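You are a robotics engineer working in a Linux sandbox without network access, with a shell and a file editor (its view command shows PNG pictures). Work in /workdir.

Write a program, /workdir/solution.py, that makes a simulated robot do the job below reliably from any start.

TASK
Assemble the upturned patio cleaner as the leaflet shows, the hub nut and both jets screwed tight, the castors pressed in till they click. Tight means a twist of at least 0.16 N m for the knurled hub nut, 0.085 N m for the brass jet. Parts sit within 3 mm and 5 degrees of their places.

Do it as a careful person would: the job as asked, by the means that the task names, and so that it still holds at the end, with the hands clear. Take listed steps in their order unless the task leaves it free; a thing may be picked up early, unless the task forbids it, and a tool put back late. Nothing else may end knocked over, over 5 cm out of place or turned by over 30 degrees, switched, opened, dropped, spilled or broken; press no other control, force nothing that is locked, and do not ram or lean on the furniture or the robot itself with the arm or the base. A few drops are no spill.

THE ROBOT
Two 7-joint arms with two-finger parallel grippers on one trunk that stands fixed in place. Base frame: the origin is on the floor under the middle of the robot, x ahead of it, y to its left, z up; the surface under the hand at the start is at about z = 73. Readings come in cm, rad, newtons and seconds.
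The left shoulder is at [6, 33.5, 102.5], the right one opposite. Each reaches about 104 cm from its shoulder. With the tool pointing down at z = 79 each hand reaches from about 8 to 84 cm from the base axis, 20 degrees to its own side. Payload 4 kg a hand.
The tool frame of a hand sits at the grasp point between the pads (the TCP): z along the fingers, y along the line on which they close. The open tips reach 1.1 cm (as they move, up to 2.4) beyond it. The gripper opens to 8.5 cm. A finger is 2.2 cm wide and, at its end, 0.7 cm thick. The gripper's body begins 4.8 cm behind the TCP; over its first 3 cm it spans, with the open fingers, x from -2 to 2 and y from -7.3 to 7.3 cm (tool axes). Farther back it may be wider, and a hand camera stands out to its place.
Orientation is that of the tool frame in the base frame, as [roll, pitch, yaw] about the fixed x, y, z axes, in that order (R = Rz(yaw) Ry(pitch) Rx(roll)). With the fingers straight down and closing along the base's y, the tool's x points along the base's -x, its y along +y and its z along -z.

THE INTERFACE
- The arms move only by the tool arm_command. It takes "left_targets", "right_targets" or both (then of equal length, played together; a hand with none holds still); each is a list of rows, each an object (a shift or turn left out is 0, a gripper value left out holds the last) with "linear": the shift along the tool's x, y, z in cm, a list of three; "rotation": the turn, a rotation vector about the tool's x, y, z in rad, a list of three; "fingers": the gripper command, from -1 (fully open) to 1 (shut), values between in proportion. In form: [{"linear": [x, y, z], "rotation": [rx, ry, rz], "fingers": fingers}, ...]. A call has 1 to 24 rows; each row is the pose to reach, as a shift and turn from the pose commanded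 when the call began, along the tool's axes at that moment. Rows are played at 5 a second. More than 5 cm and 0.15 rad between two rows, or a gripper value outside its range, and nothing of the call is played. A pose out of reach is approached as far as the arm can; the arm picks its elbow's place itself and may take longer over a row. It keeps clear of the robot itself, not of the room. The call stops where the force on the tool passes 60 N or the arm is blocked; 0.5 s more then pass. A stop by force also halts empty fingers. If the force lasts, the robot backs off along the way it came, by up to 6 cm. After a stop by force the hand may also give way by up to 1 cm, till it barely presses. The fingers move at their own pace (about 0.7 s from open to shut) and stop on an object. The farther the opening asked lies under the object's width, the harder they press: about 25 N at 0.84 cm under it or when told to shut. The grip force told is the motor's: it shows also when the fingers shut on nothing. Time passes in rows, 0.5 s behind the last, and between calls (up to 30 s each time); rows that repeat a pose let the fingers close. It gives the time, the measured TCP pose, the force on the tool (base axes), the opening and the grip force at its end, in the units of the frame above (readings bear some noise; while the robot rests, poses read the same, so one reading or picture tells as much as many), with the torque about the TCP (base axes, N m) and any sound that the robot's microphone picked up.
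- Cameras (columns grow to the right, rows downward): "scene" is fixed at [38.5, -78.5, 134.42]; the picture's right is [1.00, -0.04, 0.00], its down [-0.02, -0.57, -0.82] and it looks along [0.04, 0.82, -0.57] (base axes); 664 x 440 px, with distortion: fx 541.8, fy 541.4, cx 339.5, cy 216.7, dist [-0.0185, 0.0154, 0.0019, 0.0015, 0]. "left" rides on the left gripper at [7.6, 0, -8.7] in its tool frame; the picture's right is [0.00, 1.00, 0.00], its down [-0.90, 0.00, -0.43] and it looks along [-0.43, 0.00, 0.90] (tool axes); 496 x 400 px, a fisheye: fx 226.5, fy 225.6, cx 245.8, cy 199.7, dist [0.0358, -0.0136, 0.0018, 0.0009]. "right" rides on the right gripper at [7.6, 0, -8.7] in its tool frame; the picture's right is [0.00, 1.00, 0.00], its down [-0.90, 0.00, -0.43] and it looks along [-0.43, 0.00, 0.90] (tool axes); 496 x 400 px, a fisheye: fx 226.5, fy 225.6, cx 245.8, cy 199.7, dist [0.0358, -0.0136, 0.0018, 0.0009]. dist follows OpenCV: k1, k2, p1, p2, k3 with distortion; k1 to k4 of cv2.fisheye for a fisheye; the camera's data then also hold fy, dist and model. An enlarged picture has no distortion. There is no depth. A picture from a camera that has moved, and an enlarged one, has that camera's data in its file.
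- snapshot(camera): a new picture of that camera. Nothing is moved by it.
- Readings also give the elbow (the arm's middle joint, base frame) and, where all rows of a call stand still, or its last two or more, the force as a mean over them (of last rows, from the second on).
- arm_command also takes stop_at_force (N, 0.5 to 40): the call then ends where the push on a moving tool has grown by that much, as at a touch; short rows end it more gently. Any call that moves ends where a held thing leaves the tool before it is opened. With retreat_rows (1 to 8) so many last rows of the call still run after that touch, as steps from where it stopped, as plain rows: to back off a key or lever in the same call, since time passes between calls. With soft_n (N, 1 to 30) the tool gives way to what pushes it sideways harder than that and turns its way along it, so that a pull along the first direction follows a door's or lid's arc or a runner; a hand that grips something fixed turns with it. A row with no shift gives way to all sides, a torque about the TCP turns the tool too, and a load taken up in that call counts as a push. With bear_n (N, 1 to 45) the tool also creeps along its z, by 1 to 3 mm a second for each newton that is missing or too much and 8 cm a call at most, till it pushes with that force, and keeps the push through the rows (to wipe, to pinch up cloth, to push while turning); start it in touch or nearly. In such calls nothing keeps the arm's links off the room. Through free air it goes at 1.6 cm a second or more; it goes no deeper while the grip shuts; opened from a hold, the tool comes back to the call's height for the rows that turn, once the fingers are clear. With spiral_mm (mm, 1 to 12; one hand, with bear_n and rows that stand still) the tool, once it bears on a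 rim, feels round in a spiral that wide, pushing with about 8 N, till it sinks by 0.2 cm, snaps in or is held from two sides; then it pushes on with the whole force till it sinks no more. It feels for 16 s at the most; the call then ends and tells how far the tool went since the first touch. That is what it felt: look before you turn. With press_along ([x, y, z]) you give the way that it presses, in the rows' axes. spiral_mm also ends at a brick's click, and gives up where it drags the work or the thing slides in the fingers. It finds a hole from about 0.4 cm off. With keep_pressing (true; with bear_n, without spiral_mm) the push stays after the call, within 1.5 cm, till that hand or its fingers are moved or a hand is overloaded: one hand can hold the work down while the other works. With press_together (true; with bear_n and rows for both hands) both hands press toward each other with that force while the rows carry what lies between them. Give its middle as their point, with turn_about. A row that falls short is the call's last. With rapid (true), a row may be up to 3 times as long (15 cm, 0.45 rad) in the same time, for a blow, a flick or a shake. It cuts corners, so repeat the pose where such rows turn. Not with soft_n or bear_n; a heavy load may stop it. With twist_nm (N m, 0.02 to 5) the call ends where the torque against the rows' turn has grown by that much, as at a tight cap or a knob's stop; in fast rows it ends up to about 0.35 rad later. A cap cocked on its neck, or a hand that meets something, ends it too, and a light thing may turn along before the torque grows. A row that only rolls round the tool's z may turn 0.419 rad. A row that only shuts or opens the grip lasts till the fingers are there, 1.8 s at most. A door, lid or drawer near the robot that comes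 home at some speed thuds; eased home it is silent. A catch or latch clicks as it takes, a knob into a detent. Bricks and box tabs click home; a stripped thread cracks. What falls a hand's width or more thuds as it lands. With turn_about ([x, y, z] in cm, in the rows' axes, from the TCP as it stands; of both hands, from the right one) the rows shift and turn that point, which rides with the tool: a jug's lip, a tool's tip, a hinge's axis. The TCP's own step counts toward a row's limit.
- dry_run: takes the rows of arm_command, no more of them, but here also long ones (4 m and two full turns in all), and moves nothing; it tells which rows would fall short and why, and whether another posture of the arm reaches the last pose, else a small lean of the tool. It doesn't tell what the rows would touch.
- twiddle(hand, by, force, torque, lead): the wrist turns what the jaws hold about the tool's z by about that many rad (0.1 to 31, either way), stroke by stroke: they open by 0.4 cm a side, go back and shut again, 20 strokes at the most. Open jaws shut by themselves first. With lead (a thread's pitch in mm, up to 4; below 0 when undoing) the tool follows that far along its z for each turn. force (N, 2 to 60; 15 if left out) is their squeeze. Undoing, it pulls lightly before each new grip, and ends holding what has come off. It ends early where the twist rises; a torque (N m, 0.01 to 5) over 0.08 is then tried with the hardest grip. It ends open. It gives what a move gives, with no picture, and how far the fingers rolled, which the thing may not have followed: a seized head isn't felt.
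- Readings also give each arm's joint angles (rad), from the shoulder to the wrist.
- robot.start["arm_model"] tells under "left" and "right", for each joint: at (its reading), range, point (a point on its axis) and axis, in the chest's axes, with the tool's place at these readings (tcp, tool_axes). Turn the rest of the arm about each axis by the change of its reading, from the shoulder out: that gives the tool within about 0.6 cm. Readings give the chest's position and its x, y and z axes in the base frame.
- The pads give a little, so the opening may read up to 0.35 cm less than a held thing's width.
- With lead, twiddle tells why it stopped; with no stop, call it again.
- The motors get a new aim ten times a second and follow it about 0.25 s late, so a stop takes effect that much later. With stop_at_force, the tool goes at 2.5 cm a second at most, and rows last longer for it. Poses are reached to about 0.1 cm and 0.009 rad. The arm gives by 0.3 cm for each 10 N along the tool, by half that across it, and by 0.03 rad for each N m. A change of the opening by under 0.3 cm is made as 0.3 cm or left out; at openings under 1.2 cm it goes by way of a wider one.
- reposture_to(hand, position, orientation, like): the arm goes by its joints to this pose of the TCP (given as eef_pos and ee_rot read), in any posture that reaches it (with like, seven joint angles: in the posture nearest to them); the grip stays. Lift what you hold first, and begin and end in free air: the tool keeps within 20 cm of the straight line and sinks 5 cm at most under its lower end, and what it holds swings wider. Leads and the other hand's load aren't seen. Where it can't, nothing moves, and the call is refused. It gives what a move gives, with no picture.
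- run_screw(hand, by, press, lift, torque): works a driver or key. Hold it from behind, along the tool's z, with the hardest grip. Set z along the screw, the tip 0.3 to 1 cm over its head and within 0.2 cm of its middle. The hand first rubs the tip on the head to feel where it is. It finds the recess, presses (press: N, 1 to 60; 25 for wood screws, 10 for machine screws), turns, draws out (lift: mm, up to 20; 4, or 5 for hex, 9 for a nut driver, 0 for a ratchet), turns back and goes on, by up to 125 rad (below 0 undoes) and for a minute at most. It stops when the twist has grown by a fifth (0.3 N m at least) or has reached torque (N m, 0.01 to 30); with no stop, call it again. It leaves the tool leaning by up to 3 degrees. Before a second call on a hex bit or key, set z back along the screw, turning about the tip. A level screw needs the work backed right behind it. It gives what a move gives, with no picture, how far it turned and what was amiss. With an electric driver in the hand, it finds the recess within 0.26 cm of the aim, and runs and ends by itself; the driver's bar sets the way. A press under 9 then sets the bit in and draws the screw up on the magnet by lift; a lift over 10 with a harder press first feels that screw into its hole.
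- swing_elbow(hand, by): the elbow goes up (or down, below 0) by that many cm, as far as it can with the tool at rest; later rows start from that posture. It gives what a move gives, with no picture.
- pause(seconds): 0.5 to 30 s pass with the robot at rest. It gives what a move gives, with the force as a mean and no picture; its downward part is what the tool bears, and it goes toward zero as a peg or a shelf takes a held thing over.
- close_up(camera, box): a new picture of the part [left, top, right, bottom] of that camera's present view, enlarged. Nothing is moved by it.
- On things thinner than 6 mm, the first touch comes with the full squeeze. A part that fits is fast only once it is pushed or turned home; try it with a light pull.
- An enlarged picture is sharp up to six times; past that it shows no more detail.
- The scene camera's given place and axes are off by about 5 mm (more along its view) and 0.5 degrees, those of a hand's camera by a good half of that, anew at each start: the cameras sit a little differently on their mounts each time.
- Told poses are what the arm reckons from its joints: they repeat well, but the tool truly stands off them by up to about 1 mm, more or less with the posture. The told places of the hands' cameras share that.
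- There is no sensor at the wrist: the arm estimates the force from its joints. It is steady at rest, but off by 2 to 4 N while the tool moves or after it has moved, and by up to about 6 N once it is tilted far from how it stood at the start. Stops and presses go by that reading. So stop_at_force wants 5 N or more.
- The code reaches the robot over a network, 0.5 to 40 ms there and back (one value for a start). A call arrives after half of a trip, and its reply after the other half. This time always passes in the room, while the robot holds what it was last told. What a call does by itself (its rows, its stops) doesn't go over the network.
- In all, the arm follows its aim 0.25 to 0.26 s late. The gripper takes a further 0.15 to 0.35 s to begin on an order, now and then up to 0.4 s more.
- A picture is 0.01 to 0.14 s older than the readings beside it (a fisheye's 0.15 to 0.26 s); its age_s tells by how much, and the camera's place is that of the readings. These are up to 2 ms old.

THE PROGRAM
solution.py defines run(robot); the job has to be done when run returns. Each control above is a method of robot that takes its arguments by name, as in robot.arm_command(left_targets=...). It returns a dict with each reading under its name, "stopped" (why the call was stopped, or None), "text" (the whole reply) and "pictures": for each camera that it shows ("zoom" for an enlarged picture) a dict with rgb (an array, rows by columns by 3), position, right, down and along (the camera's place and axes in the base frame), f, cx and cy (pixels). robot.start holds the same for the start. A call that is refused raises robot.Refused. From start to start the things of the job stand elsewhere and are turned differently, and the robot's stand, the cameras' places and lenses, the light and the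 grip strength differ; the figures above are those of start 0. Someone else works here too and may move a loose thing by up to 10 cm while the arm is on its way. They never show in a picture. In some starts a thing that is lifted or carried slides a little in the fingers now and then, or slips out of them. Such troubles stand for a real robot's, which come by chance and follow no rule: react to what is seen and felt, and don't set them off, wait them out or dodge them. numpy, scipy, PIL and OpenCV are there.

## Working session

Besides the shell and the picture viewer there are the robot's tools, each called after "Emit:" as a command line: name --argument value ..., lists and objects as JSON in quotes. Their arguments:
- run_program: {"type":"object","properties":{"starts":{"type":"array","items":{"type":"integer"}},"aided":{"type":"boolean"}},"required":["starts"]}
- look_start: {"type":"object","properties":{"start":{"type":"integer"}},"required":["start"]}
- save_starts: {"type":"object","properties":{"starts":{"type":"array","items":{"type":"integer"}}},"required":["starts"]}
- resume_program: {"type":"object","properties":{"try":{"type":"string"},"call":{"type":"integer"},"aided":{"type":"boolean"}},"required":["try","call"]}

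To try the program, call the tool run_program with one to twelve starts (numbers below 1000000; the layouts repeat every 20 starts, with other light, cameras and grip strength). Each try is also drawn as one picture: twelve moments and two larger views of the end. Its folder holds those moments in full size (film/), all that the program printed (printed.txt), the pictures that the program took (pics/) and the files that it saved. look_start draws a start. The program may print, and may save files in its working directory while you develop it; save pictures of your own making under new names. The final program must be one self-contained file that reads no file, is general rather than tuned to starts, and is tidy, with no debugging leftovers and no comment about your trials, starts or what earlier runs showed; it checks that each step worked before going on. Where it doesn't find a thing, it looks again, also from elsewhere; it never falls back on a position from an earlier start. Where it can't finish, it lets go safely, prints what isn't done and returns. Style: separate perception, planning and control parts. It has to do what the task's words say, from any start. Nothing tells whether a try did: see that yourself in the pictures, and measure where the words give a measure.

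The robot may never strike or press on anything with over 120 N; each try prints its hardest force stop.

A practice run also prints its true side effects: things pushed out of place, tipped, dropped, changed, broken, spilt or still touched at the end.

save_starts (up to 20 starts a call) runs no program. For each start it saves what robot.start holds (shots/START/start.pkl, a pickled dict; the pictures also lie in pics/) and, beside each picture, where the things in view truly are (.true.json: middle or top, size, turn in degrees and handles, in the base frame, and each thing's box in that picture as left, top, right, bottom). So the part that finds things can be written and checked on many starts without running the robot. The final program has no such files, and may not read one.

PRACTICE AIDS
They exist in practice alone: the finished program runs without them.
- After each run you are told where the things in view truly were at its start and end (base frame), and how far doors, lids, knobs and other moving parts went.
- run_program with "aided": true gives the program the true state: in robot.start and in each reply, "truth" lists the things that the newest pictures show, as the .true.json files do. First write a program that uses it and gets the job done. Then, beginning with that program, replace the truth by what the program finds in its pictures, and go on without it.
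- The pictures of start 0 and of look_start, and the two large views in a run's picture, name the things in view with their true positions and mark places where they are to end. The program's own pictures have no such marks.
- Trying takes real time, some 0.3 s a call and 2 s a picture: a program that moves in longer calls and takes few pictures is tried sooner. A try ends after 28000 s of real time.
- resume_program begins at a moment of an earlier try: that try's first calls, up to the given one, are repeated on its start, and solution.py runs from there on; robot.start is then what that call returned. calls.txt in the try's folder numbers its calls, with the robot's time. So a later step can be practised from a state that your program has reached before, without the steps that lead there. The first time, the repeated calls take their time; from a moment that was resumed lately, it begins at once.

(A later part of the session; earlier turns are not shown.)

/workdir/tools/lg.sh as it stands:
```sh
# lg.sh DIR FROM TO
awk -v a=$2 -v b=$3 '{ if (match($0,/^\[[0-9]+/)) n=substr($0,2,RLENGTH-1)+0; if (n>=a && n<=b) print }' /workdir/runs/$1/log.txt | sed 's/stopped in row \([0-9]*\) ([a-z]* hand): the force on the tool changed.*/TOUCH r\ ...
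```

Emit:
run_program --starts '[165,166,167,168,169,170,171,183,173,172]' --aided true

```text
start 165: the program ran to its end; ended at 1572 s after 891 calls; force stops 0; side effects: none; picture: runs/050_start165/film.png
truly, at the start (base frame, cm): patio cleaner deck middle [48.0, 8.5, 75.9], turned -90.0 degrees; ball bearing middle [63.3, 8.0, 73.6], turned 168.0 degrees; seal collar middle [66.8, 31.2, 73.4], turned -114.0 degrees; spray bar middle [36.7, 31.2, 73.6], turned 135.0 degrees; knurled hub nut middle [30.8, 16.1, 73.7], turned -38.0 degrees; castor middle [29.7, 1.6, 74.0], turned 16.0 degrees; castor middle [29.8, -8.9, 74.0], turned 10.0 degrees; castor middle [63.5, -8.4, 74.0], turned 111.0 degrees; castor middle [39.5, -6.1, 76.2], turned -112.0 degrees; brass jet middle [40.6, -16.0, 73.8], turned -20.0 degrees; brass jet middle [54.7, -14.8, 73.8], turned -122.0 degrees; cup seal middle [49.8, -23.8, 73.4], turned -90.0 degrees; hollow dowel middle [56.5, -24.0, 73.6], turned -90.0 degrees; cup seal middle [42.9, -24.1, 73.4], turned -90.0 degrees; seal retainer middle [49.7, -30.4, 73.5], turned -90.0 degrees; hollow dowel middle [56.5, -30.5, 73.6], turned -90.0 degrees
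truly, at the end (base frame, cm): patio cleaner deck middle [48.0, 8.4, 75.9], turned -90.0 degrees; ball bearing middle [48.0, 8.4, 74.8], turned 154.0 degrees; seal collar middle [48.0, 8.5, 75.9], turned -144.0 degrees; spray bar middle [48.0, 8.5, 76.9], turned 89.0 degrees; knurled hub nut middle [48.0, 8.4, 78.3], turned -61.0 degrees; castor middle [38.1, 17.7, 76.9], turned -90.0 degrees; castor middle [58.0, -2.0, 76.9], turned -88.0 degrees; castor middle [57.9, 17.8, 76.9], turned -89.0 degrees; castor middle [38.1, -2.1, 76.9], turned -90.0 degrees; brass jet middle [47.9, 0.7, 77.9], turned 29.0 degrees; brass jet middle [48.1, 16.3, 77.9], turned 165.0 degrees; alloy pump head middle [36.0, -47.0, 75.5], turned -90.0 degrees; brown mailer right front ear middle [31.4, 51.0, 73.1], turned to -0.0 degrees (shut 90.0, open 0.0); brown mailer right outer wall middle [38.7, 49.9, 73.1], turned to -0.0 degrees (shut 90.0, open 0.0); brown mailer right wall top middle [38.7, 46.7, 73.1], turned to -0.0 degrees (shut 90.0, open 0.0); brown mailer right inner wall middle [38.7, 43.7, 73.1], turned to -0.0 degrees (shut 90.0, open 0.0)
truly, parts that move: brown mailer right inner wall turns from 90 (shut) to 0 (open) degrees: -0 at the start, -0 to -0 on the way, -0 at the end; brown mailer right wall top turns from 90 (shut) to 0 (open) degrees: -0 at the start, -0 to -0 on the way, -0 at the end; brown mailer right outer wall turns from 90 (shut) to 0 (open) degrees: -0 at the start, -0 to -0 on the way, -0 at the end; brown mailer right front ear turns from 90 (shut) to 0 (open) degrees: -0 at the start, -0 to -0 on the way, -0 at the end; brown mailer right back ear turns from 90 (shut) to 0 (open) degrees: 0 at the start, 0 to 0 on the way, 0 at the end; brown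 mailer right lid wing turns from 90 (shut) to 0 (open) degrees: 0 at the start, 0 to 0 on the way, 0 at the end; brown mailer front wall turns from 90 (shut) to 0 (open) degrees: 0 at the start, 0 to 0 on the way, 0 at the end
[75] Setback: the ball bearing isn't where it was seen
[218] Setback: the spray bar left the fingers
[891] The patio cleaner is assembled.

start 166: the program ran to its end; ended at 1565 s after 900 calls; force stops 0; side effects: none; picture: runs/050_start166/film.png
truly, at the start (base frame, cm): patio cleaner deck middle [53.0, 8.5, 75.9], turned -90.0 degrees; ball bearing middle [52.6, 24.7, 73.6], turned 62.0 degrees; seal collar middle [69.1, 18.8, 73.4], turned 170.0 degrees; spray bar middle [36.0, 16.7, 73.6], turned -90.0 degrees; knurled hub nut middle [65.5, 27.5, 73.7], turned 77.0 degrees; castor middle [35.7, -6.1, 74.0], turned 31.0 degrees; castor middle [37.1, 3.2, 74.0], turned -96.0 degrees; castor middle [68.2, -0.5, 74.0], turned 157.0 degrees; castor middle [68.4, -16.6, 74.0], turned -159.0 degrees; brass jet middle [40.6, -15.8, 73.8], turned -55.0 degrees; brass jet middle [50.4, -15.6, 73.8], turned -134.0 degrees; cup seal middle [47.9, -24.1, 73.4], turned -90.0 degrees; cup seal middle [54.8, -23.8, 73.4], turned -90.0 degrees; cup seal middle [41.8, -23.6, 73.4], turned -90.0 degrees; hollow dowel middle [61.5, -24.0, 73.6], turned -90.0 degrees; seal retainer middle [48.1, -30.7, 73.5], turned -90.0 degrees
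truly, at the end (base frame, cm): patio cleaner deck middle [55.4, 6.4, 75.9], turned -92.0 degrees; ball bearing middle [55.4, 6.5, 74.8], turned 46.0 degrees; seal collar middle [55.4, 6.5, 75.9], turned 154.0 degrees; spray bar middle [55.4, 6.5, 76.9], turned -92.0 degrees; knurled hub nut middle [55.4, 6.4, 78.3], turned 57.0 degrees; castor middle [45.2, -3.8, 76.9], turned -92.0 degrees; castor middle [65.0, -4.3, 76.9], turned -91.0 degrees; castor middle [45.7, 16.0, 76.9], turned -91.0 degrees; castor middle [65.5, 15.5, 76.9], turned -92.0 degrees; brass jet middle [55.7, 14.3, 77.9], turned 151.0 degrees; brass jet middle [55.2, -1.3, 77.9], turned 33.0 degrees; alloy pump head middle [41.0, -47.0, 75.5], turned -90.0 degrees; brown mailer right front ear middle [36.4, 51.0, 73.1], turned to -0.0 degrees (shut 90.0, open 0.0); brown mailer right outer wall middle [43.7, 49.8, 73.1], turned to -0.0 degrees (shut 90.0, open 0.0); brown mailer right wall top middle [43.7, 46.7, 73.1], turned to -0.0 degrees (shut 90.0, open 0.0); brown mailer front wall middle [36.3, 61.5, 73.1], turned to 0.0 degrees (shut 90.0, open 0.0)
truly, parts that move: brown mailer right inner wall turns from 90 (shut) to 0 (open) degrees: -0 at the start, -0 to -0 on the way, -0 at the end; brown mailer right wall top turns from 90 (shut) to 0 (open) degrees: -0 at the start, -0 to -0 on the way, -0 at the end; brown mailer right outer wall turns from 90 (shut) to 0 (open) degrees: -0 at the start, -0 to -0 on the way, -0 at the end; brown mailer right front ear turns from 90 (shut) to 0 (open) degrees: -0 at the start, -0 to -0 on the way, -0 at the end; brown mailer right back ear turns from 90 (shut) to 0 (open) degrees: 0 at the start, 0 to 0 on the way, 0 at the end; brown mailer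 front wall turns from 90 (shut) to 0 (open) degrees: 0 at the start, 0 to 0 on the way, 0 at the end; brown mailer right lid wing turns from 90 (shut) to 0 (open) degrees: 0 at the start, 0 to 0 on the way, 0 at the end
[83] Setback: the deck isn't where it was seen
[735] Setback: the castor left the fingers
[900] The patio cleaner is assembled.

start 167: the program ran to its end; ended at 1486 s after 801 calls; force stops 0; side effects: none; picture: runs/050_start167/film.png
truly, at the start (base frame, cm): patio cleaner deck middle [44.5, 1.1, 75.9], turned -179.0 degrees; ball bearing middle [52.2, 17.9, 73.6], turned 92.0 degrees; seal collar middle [41.2, 18.2, 73.4], turned -121.0 degrees; spray bar middle [35.2, 24.5, 73.6], turned 177.0 degrees; knurled hub nut middle [26.0, -16.7, 73.7], turned -24.0 degrees; castor middle [45.3, -23.4, 74.0], turned -26.0 degrees; castor middle [48.3, -14.8, 74.0], turned -98.0 degrees; castor middle [25.7, -0.5, 74.0], turned -34.0 degrees; castor middle [56.5, -26.5, 74.0], turned -149.0 degrees; brass jet middle [33.3, -13.4, 73.8], turned 110.0 degrees; brass jet middle [26.9, -27.1, 73.8], turned 54.0 degrees; leaflet middle [72.6, 1.2, 86.3], turned -98.0 degrees; grease tin middle [48.5, 32.3, 73.8], turned -75.0 degrees; cup seal middle [44.8, -33.8, 73.4], turned -90.0 degrees; hollow dowel middle [51.5, -34.0, 73.6], turned -90.0 degrees; cup seal middle [37.9, -34.1, 73.4], turned -90.0 degrees
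truly, at the end (base frame, cm): patio cleaner deck middle [44.2, 1.1, 75.9], turned 174.0 degrees; ball bearing middle [44.2, 1.2, 74.8], turned 90.0 degrees; seal collar middle [44.2, 1.1, 75.9], turned -143.0 degrees; spray bar middle [44.2, 1.1, 76.9], turned 171.0 degrees; knurled hub nut middle [44.2, 1.1, 78.3], turned -3.0 degrees; castor middle [53.7, -9.7, 76.9], turned -5.0 degrees; castor middle [35.9, 11.9, 76.9], turned -6.0 degrees; castor middle [34.0, -7.8, 76.9], turned -4.0 degrees; castor middle [55.6, 10.0, 76.9], turned -6.0 degrees; brass jet middle [51.9, -0.1, 77.9], turned 80.0 degrees; brass jet middle [36.5, 2.3, 77.9], turned -145.0 degrees; alloy pump head middle [31.0, -57.0, 75.5], turned -90.0 degrees; brown mailer middle [33.7, 51.5, 73.1], turned -90.0 degrees; brown mailer front wall middle [26.3, 51.5, 73.1], turned to 0.0 degrees (shut 90.0, open 0.0); seal retainer middle [31.5, -40.2, 73.5], turned -90.0 degrees; brown mailer back wall middle [41.1, 51.5, 73.1], turned to -0.0 degrees (shut 90.0, open 0.0)
truly, parts that move: brown mailer right inner wall turns from 90 (shut) to 0 (open) degrees: -0 at the start, -0 to -0 on the way, -0 at the end; brown mailer right wall top turns from 90 (shut) to 0 (open) degrees: -0 at the start, -0 to -0 on the way, -0 at the end; brown mailer right front ear turns from 90 (shut) to 0 (open) degrees: -0 at the start, -0 to -0 on the way, -0 at the end; brown mailer right outer wall turns from 90 (shut) to 0 (open) degrees: -0 at the start, -0 to -0 on the way, -0 at the end; brown mailer right lid wing turns from 90 (shut) to 0 (open) degrees: 0 at the start, 0 to 0 on the way, 0 at the end; brown mailer right back ear turns from 90 (shut) to 0 (open) degrees: 0 at the start, 0 to 0 on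 the way, 0 at the end; brown mailer front wall turns from 90 (shut) to 0 (open) degrees: 0 at the start, 0 to 0 on the way, 0 at the end; brown mailer back wall turns from 90 (shut) to 0 (open) degrees: -0 at the start, -0 to -0 on the way, -0 at the end
[416] Setback: the castor isn't where it was seen
[801] The patio cleaner is assembled.

start 168: the program ran to its end; ended at 1470 s after 831 calls; force stops 0; side effects: none; picture: runs/050_start168/film.png
truly, at the start (base frame, cm): patio cleaner deck middle [49.8, -5.7, 75.9], turned -90.0 degrees; ball bearing middle [52.8, 17.2, 73.6], turned 22.0 degrees; seal collar middle [36.5, 9.4, 73.4], turned 78.0 degrees; spray bar middle [36.5, 19.0, 73.6], turned 176.0 degrees; knurled hub nut middle [51.1, 9.1, 73.7], turned -73.0 degrees; castor middle [45.0, -20.0, 74.0], turned -103.0 degrees; castor middle [32.4, -11.9, 74.0], turned -43.0 degrees; castor middle [63.0, -31.8, 74.0], turned 172.0 degrees; castor middle [30.4, -24.0, 74.0], turned -108.0 degrees; brass jet middle [62.1, -20.5, 73.8], turned -87.0 degrees; brass jet middle [32.6, -18.6, 73.8], turned 67.0 degrees; cup seal middle [49.8, -38.8, 73.4], turned -90.0 degrees; cup seal middle [42.9, -39.1, 73.4], turned -90.0 degrees; hollow dowel middle [56.5, -39.0, 73.6], turned -90.0 degrees; cup seal middle [36.8, -38.6, 73.4], turned -90.0 degrees; grease tin middle [53.5, 27.3, 73.8], turned -75.0 degrees
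truly, at the end (base frame, cm): patio cleaner deck middle [49.2, -5.2, 75.9], turned -92.0 degrees; ball bearing middle [49.2, -5.2, 74.8], turned 18.0 degrees; seal collar middle [49.2, -5.2, 75.9], turned 50.0 degrees; spray bar middle [49.2, -5.2, 76.9], turned 88.0 degrees; knurled hub nut middle [49.2, -5.2, 78.3], turned -86.0 degrees; castor middle [58.7, -16.0, 76.9], turned -92.0 degrees; castor middle [39.6, 4.5, 76.9], turned -92.0 degrees; castor middle [59.4, 3.8, 76.9], turned -92.0 degrees; castor middle [38.9, -15.3, 76.9], turned -92.0 degrees; brass jet middle [49.0, -12.9, 77.9], turned 177.0 degrees; brass jet middle [49.5, 2.6, 77.9], turned -166.0 degrees; alloy pump head middle [36.0, -62.0, 75.5], turned -90.0 degrees; brown mailer front wall middle [31.3, 46.5, 73.1], turned to 0.0 degrees (shut 90.0, open 0.0); seal retainer middle [36.5, -45.2, 73.5], turned -90.0 degrees; brown mailer left front ear middle [31.4, 57.0, 73.1], turned to -0.0 degrees (shut 90.0, open 0.0); brown mailer middle [38.7, 46.5, 73.1], turned -90.0 degrees
truly, parts that move: brown mailer right inner wall turns from 90 (shut) to 0 (open) degrees: -0 at the start, -0 to -0 on the way, -0 at the end; brown mailer right wall top turns from 90 (shut) to 0 (open) degrees: -0 at the start, -0 to -0 on the way, -0 at the end; brown mailer right outer wall turns from 90 (shut) to 0 (open) degrees: -0 at the start, -0 to -0 on the way, -0 at the end; brown mailer right front ear turns from 90 (shut) to 0 (open) degrees: -0 at the start, -0 to -0 on the way, -0 at the end; brown mailer front wall turns from 90 (shut) to 0 (open) degrees: 0 at the start, 0 to 0 on the way, 0 at the end; brown mailer right lid wing turns from 90 (shut) to 0 (open) degrees: 0 at the start,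 0 to 0 on the way, 0 at the end; brown mailer right back ear turns from 90 (shut) to 0 (open) degrees: 0 at the start, 0 to 0 on the way, 0 at the end; brown mailer left front ear turns from 90 (shut) to 0 (open) degrees: -0 at the start, -0 to -0 on the way, -0 at the end
[670] Setback: no castor is to be seen
[831] The patio cleaner is assembled.

start 169: the program ran to its end; ended at 1447 s after 745 calls; force stops 0; side effects: none; picture: runs/050_start169/film.png
truly, at the start (base frame, cm): patio cleaner deck middle [46.4, -1.0, 75.9], turned -94.0 degrees; ball bearing middle [29.0, -15.1, 73.6], turned -141.0 degrees; seal collar middle [58.6, 22.6, 73.4], turned -157.0 degrees; spray bar middle [50.1, 14.9, 73.6], turned 7.0 degrees; knurled hub nut middle [32.1, 22.1, 73.7], turned 1.0 degrees; castor middle [43.2, -27.1, 74.0], turned 70.0 degrees; castor middle [51.8, -24.1, 74.0], turned -95.0 degrees; castor middle [65.0, -29.8, 74.0], turned 125.0 degrees; castor middle [57.5, -23.7, 74.0], turned -132.0 degrees; brass jet middle [28.3, 5.1, 73.8], turned 20.0 degrees; brass jet middle [61.2, 2.2, 73.8], turned 111.0 degrees; grease tin middle [53.5, 32.3, 73.8], turned -75.0 degrees; brown mailer right inner wall middle [38.7, 33.7, 73.1], turned to -0.0 degrees (shut 90.0, open 0.0); brown mailer right wall top middle [38.7, 36.7, 73.1], turned to -0.0 degrees (shut 90.0, open 0.0); brown mailer right back ear middle [46.0, 41.0, 73.1], turned to 0.0 degrees (shut 90.0, open 0.0); brown mailer right lid wing middle [53.4, 41.8, 73.1], turned to 0.0 degrees (shut 90.0, open 0.0)
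truly, at the end (base frame, cm): patio cleaner deck middle [46.4, -1.1, 75.9], turned -94.0 degrees; ball bearing middle [46.4, -1.1, 74.8], turned -108.0 degrees; seal collar middle [46.4, -1.1, 75.9], turned -178.0 degrees; spray bar middle [46.4, -1.1, 76.9], turned 87.0 degrees; knurled hub nut middle [46.4, -1.1, 78.3], turned -19.0 degrees; castor middle [55.5, -12.3, 76.9], turned -93.0 degrees; castor middle [56.9, 7.5, 76.9], turned -95.0 degrees; castor middle [37.2, 8.9, 76.9], turned -94.0 degrees; castor middle [35.8, -10.9, 76.9], turned -94.0 degrees; brass jet middle [46.7, 6.7, 77.9], turned -2.0 degrees; brass jet middle [46.0, -8.9, 77.9], turned -33.0 degrees; alloy pump head middle [36.0, -57.0, 75.5], turned -90.0 degrees; brown mailer front wall middle [31.3, 51.5, 73.1], turned to 0.0 degrees (shut 90.0, open 0.0); brown mailer middle [38.7, 51.5, 73.1], turned -90.0 degrees; brown mailer right front ear middle [31.4, 41.0, 73.1], turned to -0.0 degrees (shut 90.0, open 0.0); seal retainer middle [36.5, -40.2, 73.5], turned -90.0 degrees
truly, parts that move: brown mailer right inner wall turns from 90 (shut) to 0 (open) degrees: -0 at the start, -0 to -0 on the way, -0 at the end; brown mailer right wall top turns from 90 (shut) to 0 (open) degrees: -0 at the start, -0 to -0 on the way, -0 at the end; brown mailer right back ear turns from 90 (shut) to 0 (open) degrees: 0 at the start, 0 to 0 on the way, 0 at the end; brown mailer right lid wing turns from 90 (shut) to 0 (open) degrees: 0 at the start, 0 to 0 on the way, 0 at the end; brown mailer right outer wall turns from 90 (shut) to 0 (open) degrees: -0 at the start, -0 to -0 on the way, -0 at the end; brown mailer right front ear turns from 90 (shut) to 0 (open) degrees: -0 at the start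, -0 to -0 on the way, -0 at the end; brown mailer front wall turns from 90 (shut) to 0 (open) degrees: 0 at the start, 0 to 0 on the way, 0 at the end; brown mailer left front ear turns from 90 (shut) to 0 (open) degrees: -0 at the start, -0 to -0 on the way, -0 at the end
[745] The patio cleaner is assembled.

start 170: the program ran to its end; ended at 2310 s after 1667 calls; force stops 0; side effects: pc castor1 on the floor; pc castor1 is still touched; picture: runs/050_start170/film.png
truly, at the start (base frame, cm): patio cleaner deck middle [48.0, 8.5, 75.9], turned -90.0 degrees; ball bearing middle [53.3, 29.1, 73.6], turned 139.0 degrees; seal collar middle [29.0, 11.8, 73.4], turned 55.0 degrees; spray bar middle [39.8, 32.3, 73.6], turned -24.0 degrees; knurled hub nut middle [31.8, 4.9, 73.7], turned -57.0 degrees; castor middle [63.1, 12.3, 74.0], turned 86.0 degrees; castor middle [40.8, 23.2, 74.0], turned -2.0 degrees; castor middle [31.6, 18.5, 74.0], turned 113.0 degrees; castor middle [58.2, -17.6, 74.0], turned -117.0 degrees; brass jet middle [44.3, -5.3, 73.8], turned 104.0 degrees; brass jet middle [63.3, -2.1, 73.8], turned -115.0 degrees; cup seal middle [49.8, -23.8, 73.4], turned -90.0 degrees; hollow dowel middle [56.5, -24.0, 73.6], turned -90.0 degrees; cup seal middle [42.9, -24.1, 73.4], turned -90.0 degrees; seal retainer middle [49.7, -30.4, 73.5], turned -90.0 degrees; hollow dowel middle [56.5, -30.5, 73.6], turned -90.0 degrees
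truly, at the end (base frame, cm): patio cleaner deck middle [47.9, 7.9, 75.9], turned -90.0 degrees; ball bearing middle [47.9, 7.9, 74.8], turned 119.0 degrees; seal collar middle [47.9, 8.0, 75.9], turned 72.0 degrees; spray bar middle [47.9, 7.9, 76.9], turned -90.0 degrees; knurled hub nut middle [47.9, 7.9, 78.3], turned -27.0 degrees; castor middle [57.8, 17.3, 76.9], turned -90.0 degrees; castor middle [12.0, 11.6, 5.7], turned 111.0 degrees; castor middle [38.0, -2.6, 76.9], turned -91.0 degrees; castor middle [57.8, -2.5, 76.9], turned -89.0 degrees; brass jet middle [47.9, 15.7, 77.9], turned 178.0 degrees; brass jet middle [47.8, 0.1, 77.9], turned -15.0 degrees; alloy pump head middle [36.0, -47.0, 75.5], turned -90.0 degrees; brown mailer right front ear middle [31.4, 51.0, 73.1], turned to -0.0 degrees (shut 90.0, open 0.0); brown mailer right outer wall middle [38.7, 49.8, 73.1], turned to -0.0 degrees (shut 90.0, open 0.0); brown mailer right wall top middle [38.7, 46.7, 73.1], turned to -0.0 degrees (shut 90.0, open 0.0); brown mailer right inner wall middle [38.7, 43.7, 73.1], turned to -0.0 degrees (shut 90.0, open 0.0)
truly, parts that move: brown mailer right inner wall turns from 90 (shut) to 0 (open) degrees: -0 at the start, -0 to -0 on the way, -0 at the end; brown mailer right wall top turns from 90 (shut) to 0 (open) degrees: -0 at the start, -0 to -0 on the way, -0 at the end; brown mailer right outer wall turns from 90 (shut) to 0 (open) degrees: -0 at the start, -0 to -0 on the way, -0 at the end; brown mailer right front ear turns from 90 (shut) to 0 (open) degrees: -0 at the start, -0 to -0 on the way, -0 at the end; brown mailer right back ear turns from 90 (shut) to 0 (open) degrees: 0 at the start, 0 to 0 on the way, 0 at the end; brown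 mailer right lid wing turns from 90 (shut) to 0 (open) degrees: 0 at the start, 0 to 0 on the way, 0 at the end; brown mailer front wall turns from 90 (shut) to 0 (open) degrees: 0 at the start, 0 to 0 on the way, 0 at the end
[313] Setback: no brass jet is to be seen
[378] Setback: the brass jet lies otherwise than planned for
[378] Setback: there is no way to take the brass jet
[636] Setback: the castor lies otherwise than planned for
[739] Setback: the left hand was stopped: stopped in row 3 (left hand): the force on the tool changed by as much as was asked; the commanded pose now lies on the row's line, as far along as the tool got
[775] Setback: the castor left the fingers
[938] Setback: no castor is to be seen
[1667] Not done: castor

start 171: the program ran to its end; ended at 1581 s after 887 calls; force stops 0; side effects: none; picture: runs/050_start171/film.png
truly, at the start (base frame, cm): patio cleaner deck middle [42.5, -7.2, 75.9], turned -89.0 degrees; ball bearing middle [40.7, 25.9, 73.6], turned 155.0 degrees; seal collar middle [41.7, 12.8, 73.4], turned 145.0 degrees; spray bar middle [34.3, 20.1, 73.6], turned -2.0 degrees; knurled hub nut middle [30.6, 9.6, 73.7], turned -115.0 degrees; castor middle [46.1, -31.7, 74.0], turned 173.0 degrees; castor middle [24.0, -1.7, 74.0], turned 167.0 degrees; castor middle [27.7, -25.8, 74.0], turned -98.0 degrees; castor middle [38.9, -31.2, 74.0], turned -163.0 degrees; brass jet middle [25.0, -7.8, 73.8], turned 73.0 degrees; brass jet middle [54.4, -22.7, 73.8], turned 3.0 degrees; hollow dowel middle [51.5, -39.0, 73.6], turned -90.0 degrees; hollow dowel middle [51.5, -45.5, 73.6], turned -90.0 degrees; cup seal middle [44.8, -38.8, 73.4], turned -90.0 degrees; leaflet middle [69.3, -3.0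, 86.3], turned -95.0 degrees; seal retainer middle [44.7, -45.4, 73.5], turned -90.0 degrees
truly, at the end (base frame, cm): patio cleaner deck middle [42.4, -7.3, 75.9], turned -89.0 degrees; ball bearing middle [42.4, -7.3, 74.8], turned 121.0 degrees; seal collar middle [42.5, -7.3, 75.9], turned 132.0 degrees; spray bar middle [42.4, -7.3, 76.9], turned 91.0 degrees; knurled hub nut middle [42.4, -7.3, 78.3], turned -35.0 degrees; castor middle [52.1, 2.2, 76.9], turned -89.0 degrees; castor middle [52.6, -17.6, 76.9], turned -89.0 degrees; castor middle [32.3, 1.8, 76.9], turned -89.0 degrees; castor middle [32.8, -18.0, 76.9], turned -89.0 degrees; brass jet middle [42.3, 0.5, 77.9], turned 0.0 degrees; brass jet middle [42.6, -15.1, 77.9], turned -44.0 degrees; alloy pump head middle [31.0, -62.0, 75.5], turned -90.0 degrees; seal retainer middle [31.5, -45.2, 73.5], turned -90.0 degrees; brown mailer middle [33.7, 46.5, 73.1], turned -90.0 degrees; seal retainer middle [38.1, -45.7, 73.5], turned -90.0 degrees; brown mailer front wall middle [26.3, 46.5, 73.1], turned to 0.0 degrees (shut 90.0, open 0.0)
truly, parts that move: brown mailer right inner wall turns from 90 (shut) to 0 (open) degrees: -0 at the start, -0 to -0 on the way, -0 at the end; brown mailer right front ear turns from 90 (shut) to 0 (open) degrees: -0 at the start, -0 to -0 on the way, -0 at the end; brown mailer right wall top turns from 90 (shut) to 0 (open) degrees: -0 at the start, -0 to -0 on the way, -0 at the end; brown mailer right outer wall turns from 90 (shut) to 0 (open) degrees: -0 at the start, -0 to -0 on the way, -0 at the end; brown mailer right back ear turns from 90 (shut) to 0 (open) degrees: 0 at the start, 0 to 0 on the way, 0 at the end; brown mailer right lid wing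 turns from 90 (shut) to 0 (open) degrees: 0 at the start, 0 to 0 on the way, 0 at the end; brown mailer lid turns from 90 (shut) to 0 (open) degrees: -0 at the start, -0 to -0 on the way, -0 at the end; brown mailer tuck flap turns from 90 (shut) to 0 (open) degrees: -0 at the start, -0 to -0 on the way, -0 at the end
[74] Setback: the ball bearing isn't where it was seen
[398] Setback: no brass jet is to be seen
[887] The patio cleaner is assembled.

start 183: the program ran to its end; ended at 1470 s after 758 calls; force stops 0; side effects: none; picture: runs/050_start183/film.png
truly, at the start (base frame, cm): patio cleaner deck middle [55.9, 4.6, 75.9], turned -88.0 degrees; ball bearing middle [62.7, 26.3, 73.6], turned 109.0 degrees; seal collar middle [33.3, -3.6, 73.4], turned -65.0 degrees; spray bar middle [50.2, 26.6, 73.6], turned -175.0 degrees; knurled hub nut middle [37.0, 2.1, 73.7], turned -65.0 degrees; castor middle [64.4, -19.0, 74.0], turned 71.0 degrees; castor middle [40.4, 18.2, 74.0], turned 178.0 degrees; castor middle [54.6, -19.9, 74.0], turned 85.0 degrees; castor middle [39.3, -15.8, 74.0], turned -20.0 degrees; brass jet middle [46.4, -19.3, 73.8], turned 112.0 degrees; brass jet middle [67.3, -9.9, 73.8], turned 140.0 degrees; cup seal middle [54.8, -28.8, 73.4], turned -90.0 degrees; seal retainer middle [54.7, -35.4, 73.5], turned -90.0 degrees; hollow dowel middle [61.5, -29.0, 73.6], turned -90.0 degrees; hollow dowel middle [61.5, -35.5, 73.6], turned -90.0 degrees; cup seal middle [47.9, -29.1, 73.4], turned -90.0 degrees
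truly, at the end (base frame, cm): patio cleaner deck middle [55.9, 4.6, 75.9], turned -88.0 degrees; ball bearing middle [55.9, 4.6, 74.8], turned 93.0 degrees; seal collar middle [55.9, 4.6, 75.9], turned -36.0 degrees; spray bar middle [55.9, 4.6, 76.9], turned 92.0 degrees; knurled hub nut middle [55.9, 4.6, 78.3], turned -45.0 degrees; castor middle [45.7, 13.6, 76.9], turned -88.0 degrees; castor middle [65.5, 14.1, 76.9], turned -88.0 degrees; castor middle [66.1, -5.6, 76.9], turned -88.0 degrees; castor middle [46.3, -6.2, 76.9], turned -88.0 degrees; brass jet middle [55.6, 12.4, 77.9], turned -149.0 degrees; brass jet middle [56.2, -3.2, 77.9], turned -27.0 degrees; alloy pump head middle [41.0, -52.0, 75.5], turned -90.0 degrees; brown mailer right front ear middle [36.4, 46.0, 73.1], turned to -0.0 degrees (shut 90.0, open 0.0); brown mailer front wall middle [36.3, 56.5, 73.1], turned to 0.0 degrees (shut 90.0, open 0.0); brown mailer right outer wall middle [43.7, 44.8, 73.1], turned to -0.0 degrees (shut 90.0, open 0.0); brown mailer middle [43.7, 56.5, 73.1], turned -90.0 degrees
truly, parts that move: brown mailer right inner wall turns from 90 (shut) to 0 (open) degrees: -0 at the start, -0 to -0 on the way, -0 at the end; brown mailer right wall top turns from 90 (shut) to 0 (open) degrees: -0 at the start, -0 to -0 on the way, -0 at the end; brown mailer right outer wall turns from 90 (shut) to 0 (open) degrees: -0 at the start, -0 to -0 on the way, -0 at the end; brown mailer right front ear turns from 90 (shut) to 0 (open) degrees: -0 at the start, -0 to -0 on the way, -0 at the end; brown mailer right back ear turns from 90 (shut) to 0 (open) degrees: 0 at the start, 0 to 0 on the way, 0 at the end; brown mailer front wall turns from 90 (shut) to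 0 (open) degrees: 0 at the start, 0 to 0 on the way, 0 at the end; brown mailer right lid wing turns from 90 (shut) to 0 (open) degrees: 0 at the start, 0 to 0 on the way, 0 at the end
[530] Setback: the right hand fell short
[758] The patio cleaner is assembled.

start 173: the program ran to its end; ended at 1474 s after 814 calls; force stops 0; side effects: none; picture: runs/050_start173/film.png
truly, at the start (base frame, cm): patio cleaner deck middle [48.8, 7.4, 75.9], turned -90.0 degrees; ball bearing middle [53.4, 26.2, 73.6], turned -31.0 degrees; seal collar middle [32.2, 6.8, 73.4], turned 167.0 degrees; spray bar middle [44.5, 34.9, 73.6], turned 11.0 degrees; knurled hub nut middle [32.3, 15.8, 73.7], turned -124.0 degrees; castor middle [35.5, 26.5, 74.0], turned 61.0 degrees; castor middle [31.2, -0.8, 74.0], turned 99.0 degrees; castor middle [57.5, -12.0, 74.0], turned -108.0 degrees; castor middle [32.1, -12.5, 74.0], turned -20.0 degrees; brass jet middle [51.1, -15.8, 73.8], turned -28.0 degrees; brass jet middle [38.2, -13.6, 73.8], turned -88.0 degrees; cup seal middle [49.8, -23.8, 73.4], turned -90.0 degrees; cup seal middle [42.9, -24.1, 73.4], turned -90.0 degrees; seal retainer middle [49.7, -30.4, 73.5], turned -90.0 degrees; hollow dowel middle [56.5, -24.0, 73.6], turned -90.0 degrees; seal retainer middle [43.1, -30.7, 73.5], turned -90.0 degrees
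truly, at the end (base frame, cm): patio cleaner deck middle [48.5, 6.8, 75.9], turned -91.0 degrees; ball bearing middle [48.5, 6.8, 74.8], turned -49.0 degrees; seal collar middle [48.5, 6.8, 75.9], turned -178.0 degrees; spray bar middle [48.5, 6.8, 76.9], turned -90.0 degrees; knurled hub nut middle [48.5, 6.8, 78.3], turned -109.0 degrees; castor middle [58.5, 16.0, 76.9], turned -94.0 degrees; castor middle [58.3, -3.8, 76.9], turned -90.0 degrees; castor middle [38.7, 16.2, 76.9], turned -90.0 degrees; castor middle [38.5, -3.6, 76.9], turned -90.0 degrees; brass jet middle [48.6, 14.6, 77.9], turned 166.0 degrees; brass jet middle [48.5, -1.0, 77.9], turned -15.0 degrees; alloy pump head middle [36.0, -47.0, 75.5], turned -90.0 degrees; brown mailer right front ear middle [31.4, 51.0, 73.1], turned to -0.0 degrees (shut 90.0, open 0.0); brown mailer right outer wall middle [38.7, 49.9, 73.1], turned to -0.0 degrees (shut 90.0, open 0.0); brown mailer right wall top middle [38.7, 46.7, 73.1], turned to -0.0 degrees (shut 90.0, open 0.0); brown mailer right inner wall middle [38.7, 43.7, 73.1], turned to -0.0 degrees (shut 90.0, open 0.0)
truly, parts that move: brown mailer right inner wall turns from 90 (shut) to 0 (open) degrees: -0 at the start, -0 to -0 on the way, -0 at the end; brown mailer right wall top turns from 90 (shut) to 0 (open) degrees: -0 at the start, -0 to -0 on the way, -0 at the end; brown mailer right outer wall turns from 90 (shut) to 0 (open) degrees: -0 at the start, -0 to -0 on the way, -0 at the end; brown mailer right front ear turns from 90 (shut) to 0 (open) degrees: -0 at the start, -0 to -0 on the way, -0 at the end; brown mailer right back ear turns from 90 (shut) to 0 (open) degrees: 0 at the start, 0 to 0 on the way, 0 at the end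; brown mailer right lid wing turns from 90 (shut) to 0 (open) degrees: 0 at the start, 0 to 0 on the way, 0 at the end; brown mailer front wall turns from 90 (shut) to 0 (open) degrees: 0 at the start, 0 to 0 on the way, 0 at the end
[331] Setback: no brass jet is to be seen
[814] The patio cleaner is assembled.

start 172: the program ran to its end; ended at 1634 s after 920 calls; force stops 0; side effects: none; picture: runs/050_start172/film.png
truly, at the start (base frame, cm): patio cleaner deck middle [44.4, 3.6, 75.9], turned 178.0 degrees; ball bearing middle [61.5, -4.3, 73.6], turned 102.0 degrees; seal collar middle [63.1, 21.1, 73.4], turned -22.0 degrees; spray bar middle [48.0, 21.2, 73.6], turned -13.0 degrees; knurled hub nut middle [59.2, 5.6, 73.7], turned -101.0 degrees; castor middle [31.1, -20.4, 74.0], turned 28.0 degrees; castor middle [46.1, -14.1, 74.0], turned 60.0 degrees; castor middle [40.5, -25.3, 74.0], turned -72.0 degrees; castor middle [52.8, -22.5, 74.0], turned -131.0 degrees; brass jet middle [59.6, -17.3, 73.8], turned 57.0 degrees; brass jet middle [28.8, -8.0, 73.8], turned 133.0 degrees; grease tin middle [53.5, 32.3, 73.8], turned -75.0 degrees; brown mailer right inner wall middle [38.7, 33.7, 73.1], turned to -0.0 degrees (shut 90.0, open 0.0); brown mailer right wall top middle [38.7, 36.7, 73.1], turned to -0.0 degrees (shut 90.0, open 0.0); brown mailer right back ear middle [46.0, 41.0, 73.1], turned to 0.0 degrees (shut 90.0, open 0.0); brown mailer right lid wing middle [53.4, 41.8, 73.1], turned to 0.0 degrees (shut 90.0, open 0.0)
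truly, at the end (base frame, cm): patio cleaner deck middle [44.3, 4.1, 75.9], turned 174.0 degrees; ball bearing middle [44.3, 4.1, 74.8], turned 113.0 degrees; seal collar middle [44.3, 4.1, 75.9], turned -51.0 degrees; spray bar middle [44.3, 4.1, 76.9], turned -6.0 degrees; knurled hub nut middle [44.3, 4.1, 78.3], turned -119.0 degrees; castor middle [53.7, -6.9, 76.9], turned -6.0 degrees; castor middle [34.0, -4.8, 76.9], turned -7.0 degrees; castor middle [55.8, 12.8, 76.9], turned -6.0 degrees; castor middle [36.1, 14.9, 76.9], turned -6.0 degrees; brass jet middle [36.5, 4.9, 77.9], turned -86.0 degrees; brass jet middle [52.1, 3.2, 77.9], turned 98.0 degrees; alloy pump head middle [36.0, -57.0, 75.5], turned -90.0 degrees; brown mailer front wall middle [31.3, 51.5, 73.1], turned to 0.0 degrees (shut 90.0, open 0.0); brown mailer middle [38.7, 51.5, 73.1], turned -90.0 degrees; brown mailer right front ear middle [31.4, 41.0, 73.1], turned to -0.0 degrees (shut 90.0, open 0.0); seal retainer middle [36.5, -40.2, 73.5], turned -90.0 degrees
truly, parts that move: brown mailer right inner wall turns from 90 (shut) to 0 (open) degrees: -0 at the start, -0 to -0 on the way, -0 at the end; brown mailer right wall top turns from 90 (shut) to 0 (open) degrees: -0 at the start, -0 to -0 on the way, -0 at the end; brown mailer right back ear turns from 90 (shut) to 0 (open) degrees: 0 at the start, 0 to 0 on the way, 0 at the end; brown mailer right lid wing turns from 90 (shut) to 0 (open) degrees: 0 at the start, 0 to 0 on the way, 0 at the end; brown mailer right outer wall turns from 90 (shut) to 0 (open) degrees: -0 at the start, -0 to -0 on the way, -0 at the end; brown mailer right front ear turns from 90 (shut) to 0 (open) degrees: -0 at the start, -0 to -0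 on the way, -0 at the end; brown mailer front wall turns from 90 (shut) to 0 (open) degrees: 0 at the start, 0 to 0 on the way, 0 at the end; brown mailer left front ear turns from 90 (shut) to 0 (open) degrees: -0 at the start, -0 to -0 on the way, -0 at the end
[236] Setback: the brass jet isn't where it was seen
[920] The patio cleaner is assembled.
```

```bash
cd /workdir; ls runs 2>/dev/null | tail -12; ls; sh tools/lg.sh 050_start170 620 790 170
```

```text
049_start163
049_start164
050_start165
050_start166
050_start167
050_start168
050_start169
050_start170
050_start171
050_start172
050_start173
050_start183
dev
pics
runs
shots
solution.py
src
start0
tools
[622] {'sf': 6.0} [57.74, -2.6, 82.35] F [0.0, -0.7, 1.1] gap 0.0 TOUCH r8
[623] {'bear_n': 30.0} [57.85, -2.56, 82.2] F [-7.4, -6.2, 30.2] gap 0.0 heard: snap
[629] seat s0.25 [ 0.09 -0.07 -0.02 -0. 0. -0. ] deckz 73.00 | deck s0.58 [-0.01 -0.06 0.02 0.01] play -0.2
[629] stance castor [-0.1 -0.09 -0.15] lean 0.010 yaw 1 s0.59
[629] *** Fitted: castor
[629] CHOOSE castor [31.54 18.39 73.92] left cost 4.16 w3.00 grasp 1.53 spare 1.4 pick tilt 36d camyaw 17 place tilt 60u camyaw 60 [37.92 -2.01 73.93] seat
[636] part castor s0.78 lean 93 [31.48 18.45 73.92] [-0.07 0.05 0. 0.03 -0.02 0.01]
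[636] *** Setback: the castor lies otherwise than planned for
[636] CHOOSE castor [31.48 18.45 73.92] left cost 4.23 w5.96 grasp 0.97 spare 1.4 pick tilt 17d camyaw -53 place tilt 19d camyaw 15 [47.6 24.1 74.07] STOPOVER
[639] part castor s0.71 lean 93 [31.51 18.52 73.93] [0.03 0.07 0.02 0.02 0.01 0. ]
[643] part castor s0.71 lean 92 [31.53 18.57 73.92] [ 0.02 0.05 -0.01 -0. -0.01 -0. ]
[652] TRUE castor [47.1 27.1 74. ] -180.0 tilt 92
[653] CHOOSE castor [47. 27. 73.93] left cost 2.98 w3.00 grasp 1.11 spare 1.4 pick tilt 35d camyaw 87 place tilt 57u camyaw 60 [37.92 -2.01 73.93] seat
[658] part castor s0.76 lean 92 [47.09 26.97 73.91] [ 0.09 -0.04 -0.02 -0.01 -0.02 -0. ]
[662] part castor s0.75 lean 93 [47.1 26.94 73.92] [ 0. -0.02 0.01 -0. 0. 0. ]
[675] held s0.72 [-0.17 -0.02 0.05 -0.01 0.01 0. ] gap [3.0]
[677] seat s0.60 [ 0.01 0. -0.02 0. 0. -0. ] deckz 72.95 | deck s0.58 [ 0.1 -0.01 -0.05 -0. ] play -0.2
[680] held s0.74 [ 0.02 -0.02 -0.04 0. 0. 0.01] gap [3.0]
[682] seat s0.62 [ 0.02 -0.01 -0.02 0. 0. 0. ] deckz 72.97 | deck s0.58 [0. 0.01 0.03 0. ] play -0.2
[684] release [0. 0.01 0.08] F [-0.8, -0.3, 4.5]
[685] TRUE castor [37.5 -1.7 77. ] 151.0 tilt 0
[689] seat s0.36 [-0.11 -0.15 -0.03 -0. -0. 0. ] deckz 72.96 | deck s0.57 [-0.04 0.01 0.03 0. ] play -0.2
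[689] stance castor [-0. -0.05 -0.01] lean 0.007 yaw -119 s0.73
[697] seat s0.63 [-0.02 -0.01 0.02 0. 0. 0. ] deckz 72.97 | deck s0.56 [-0.01 -0.04 -0.05 -0. ] play -0.2
[697] stance castor [ 0.01 0.08 -0.19] lean 0.007 yaw -119 s0.71
[702] TRUE castor [37.5 -2.3 77. ] -150.0 tilt 0
[703] TRUE castor [38. -2.6 77.1] -90.0 tilt 1
[708] seat s0.29 [-0.03 -0.02 0.02 0. 0. -0. ] deckz 73.00 | deck s0.57 [0.03 0.07 0. 0.01] play -0.2
[708] stance castor [-0.08 0.04 -0.13] lean 0.005 yaw -0 s0.70
[713] seat s0.24 [-0.03 -0.04 0.02 0. 0. -0. ] deckz 72.99 | deck s0.59 [-0. 0.02 -0.01 -0. ] play -0.2
[713] stance castor [-0.1 0.05 -0.22] lean 0.008 yaw -1 s0.70
[716] {'sf': 6.0} [38.08, -2.68, 82.31] F [-1.7, 0.3, 1.0] gap 0.0 TOUCH r6
[717] {'bear_n': 30.0} [38.13, -2.77, 82.15] F [-5.6, 4.7, 30.6] gap 0.0 heard: snap
[723] seat s0.24 [-0.02 -0.05 0.02 0. 0. -0. ] deckz 72.98 | deck s0.59 [-0.02 0.03 -0.01 0. ] play -0.2
[723] stance castor [-0.12 0.02 -0.24] lean 0.003 yaw -1 s0.72
[723] *** Fitted: castor
[723] CHOOSE castor [40.66 23.09 73.9 ] left cost 4.15 w2.29 grasp 1.26 spare 1.4 pick tilt 17d camyaw -77 place tilt 17d camyaw 45 [39.79 24.03 74.07] STOPOVER
[728] part castor s0.77 lean 92 [40.7 23.16 73.92] [0.04 0.07 0.02 0.02 0.01 0. ]
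[732] part castor s0.73 lean 93 [40.72 23.17 73.93] [ 0.02 0.01 0.01 0. -0. -0. ]
[739] {'sf': 12.0} [41.75, 25.19, 78.83] F [-1.0, 1.1, 2.1] gap 2.2 TOUCH r3
[739] *** Setback: the left hand was stopped: TOUCH r3
[775] TRUE castor [21. 38.8 1.3] 118.0 tilt 90
[775] reposture_to {} [28.58, 20.61, 99.48] F [-0.9, 2.3, 1.2] gap 0.0 heard: thud, thud | stopped (left hand): the held thing left the tool; the commanded pose is now th
[775] *** Setback: the castor left the fingers
[776] TRUE castor [12. 11.6 5.7] 112.0 tilt 65
```

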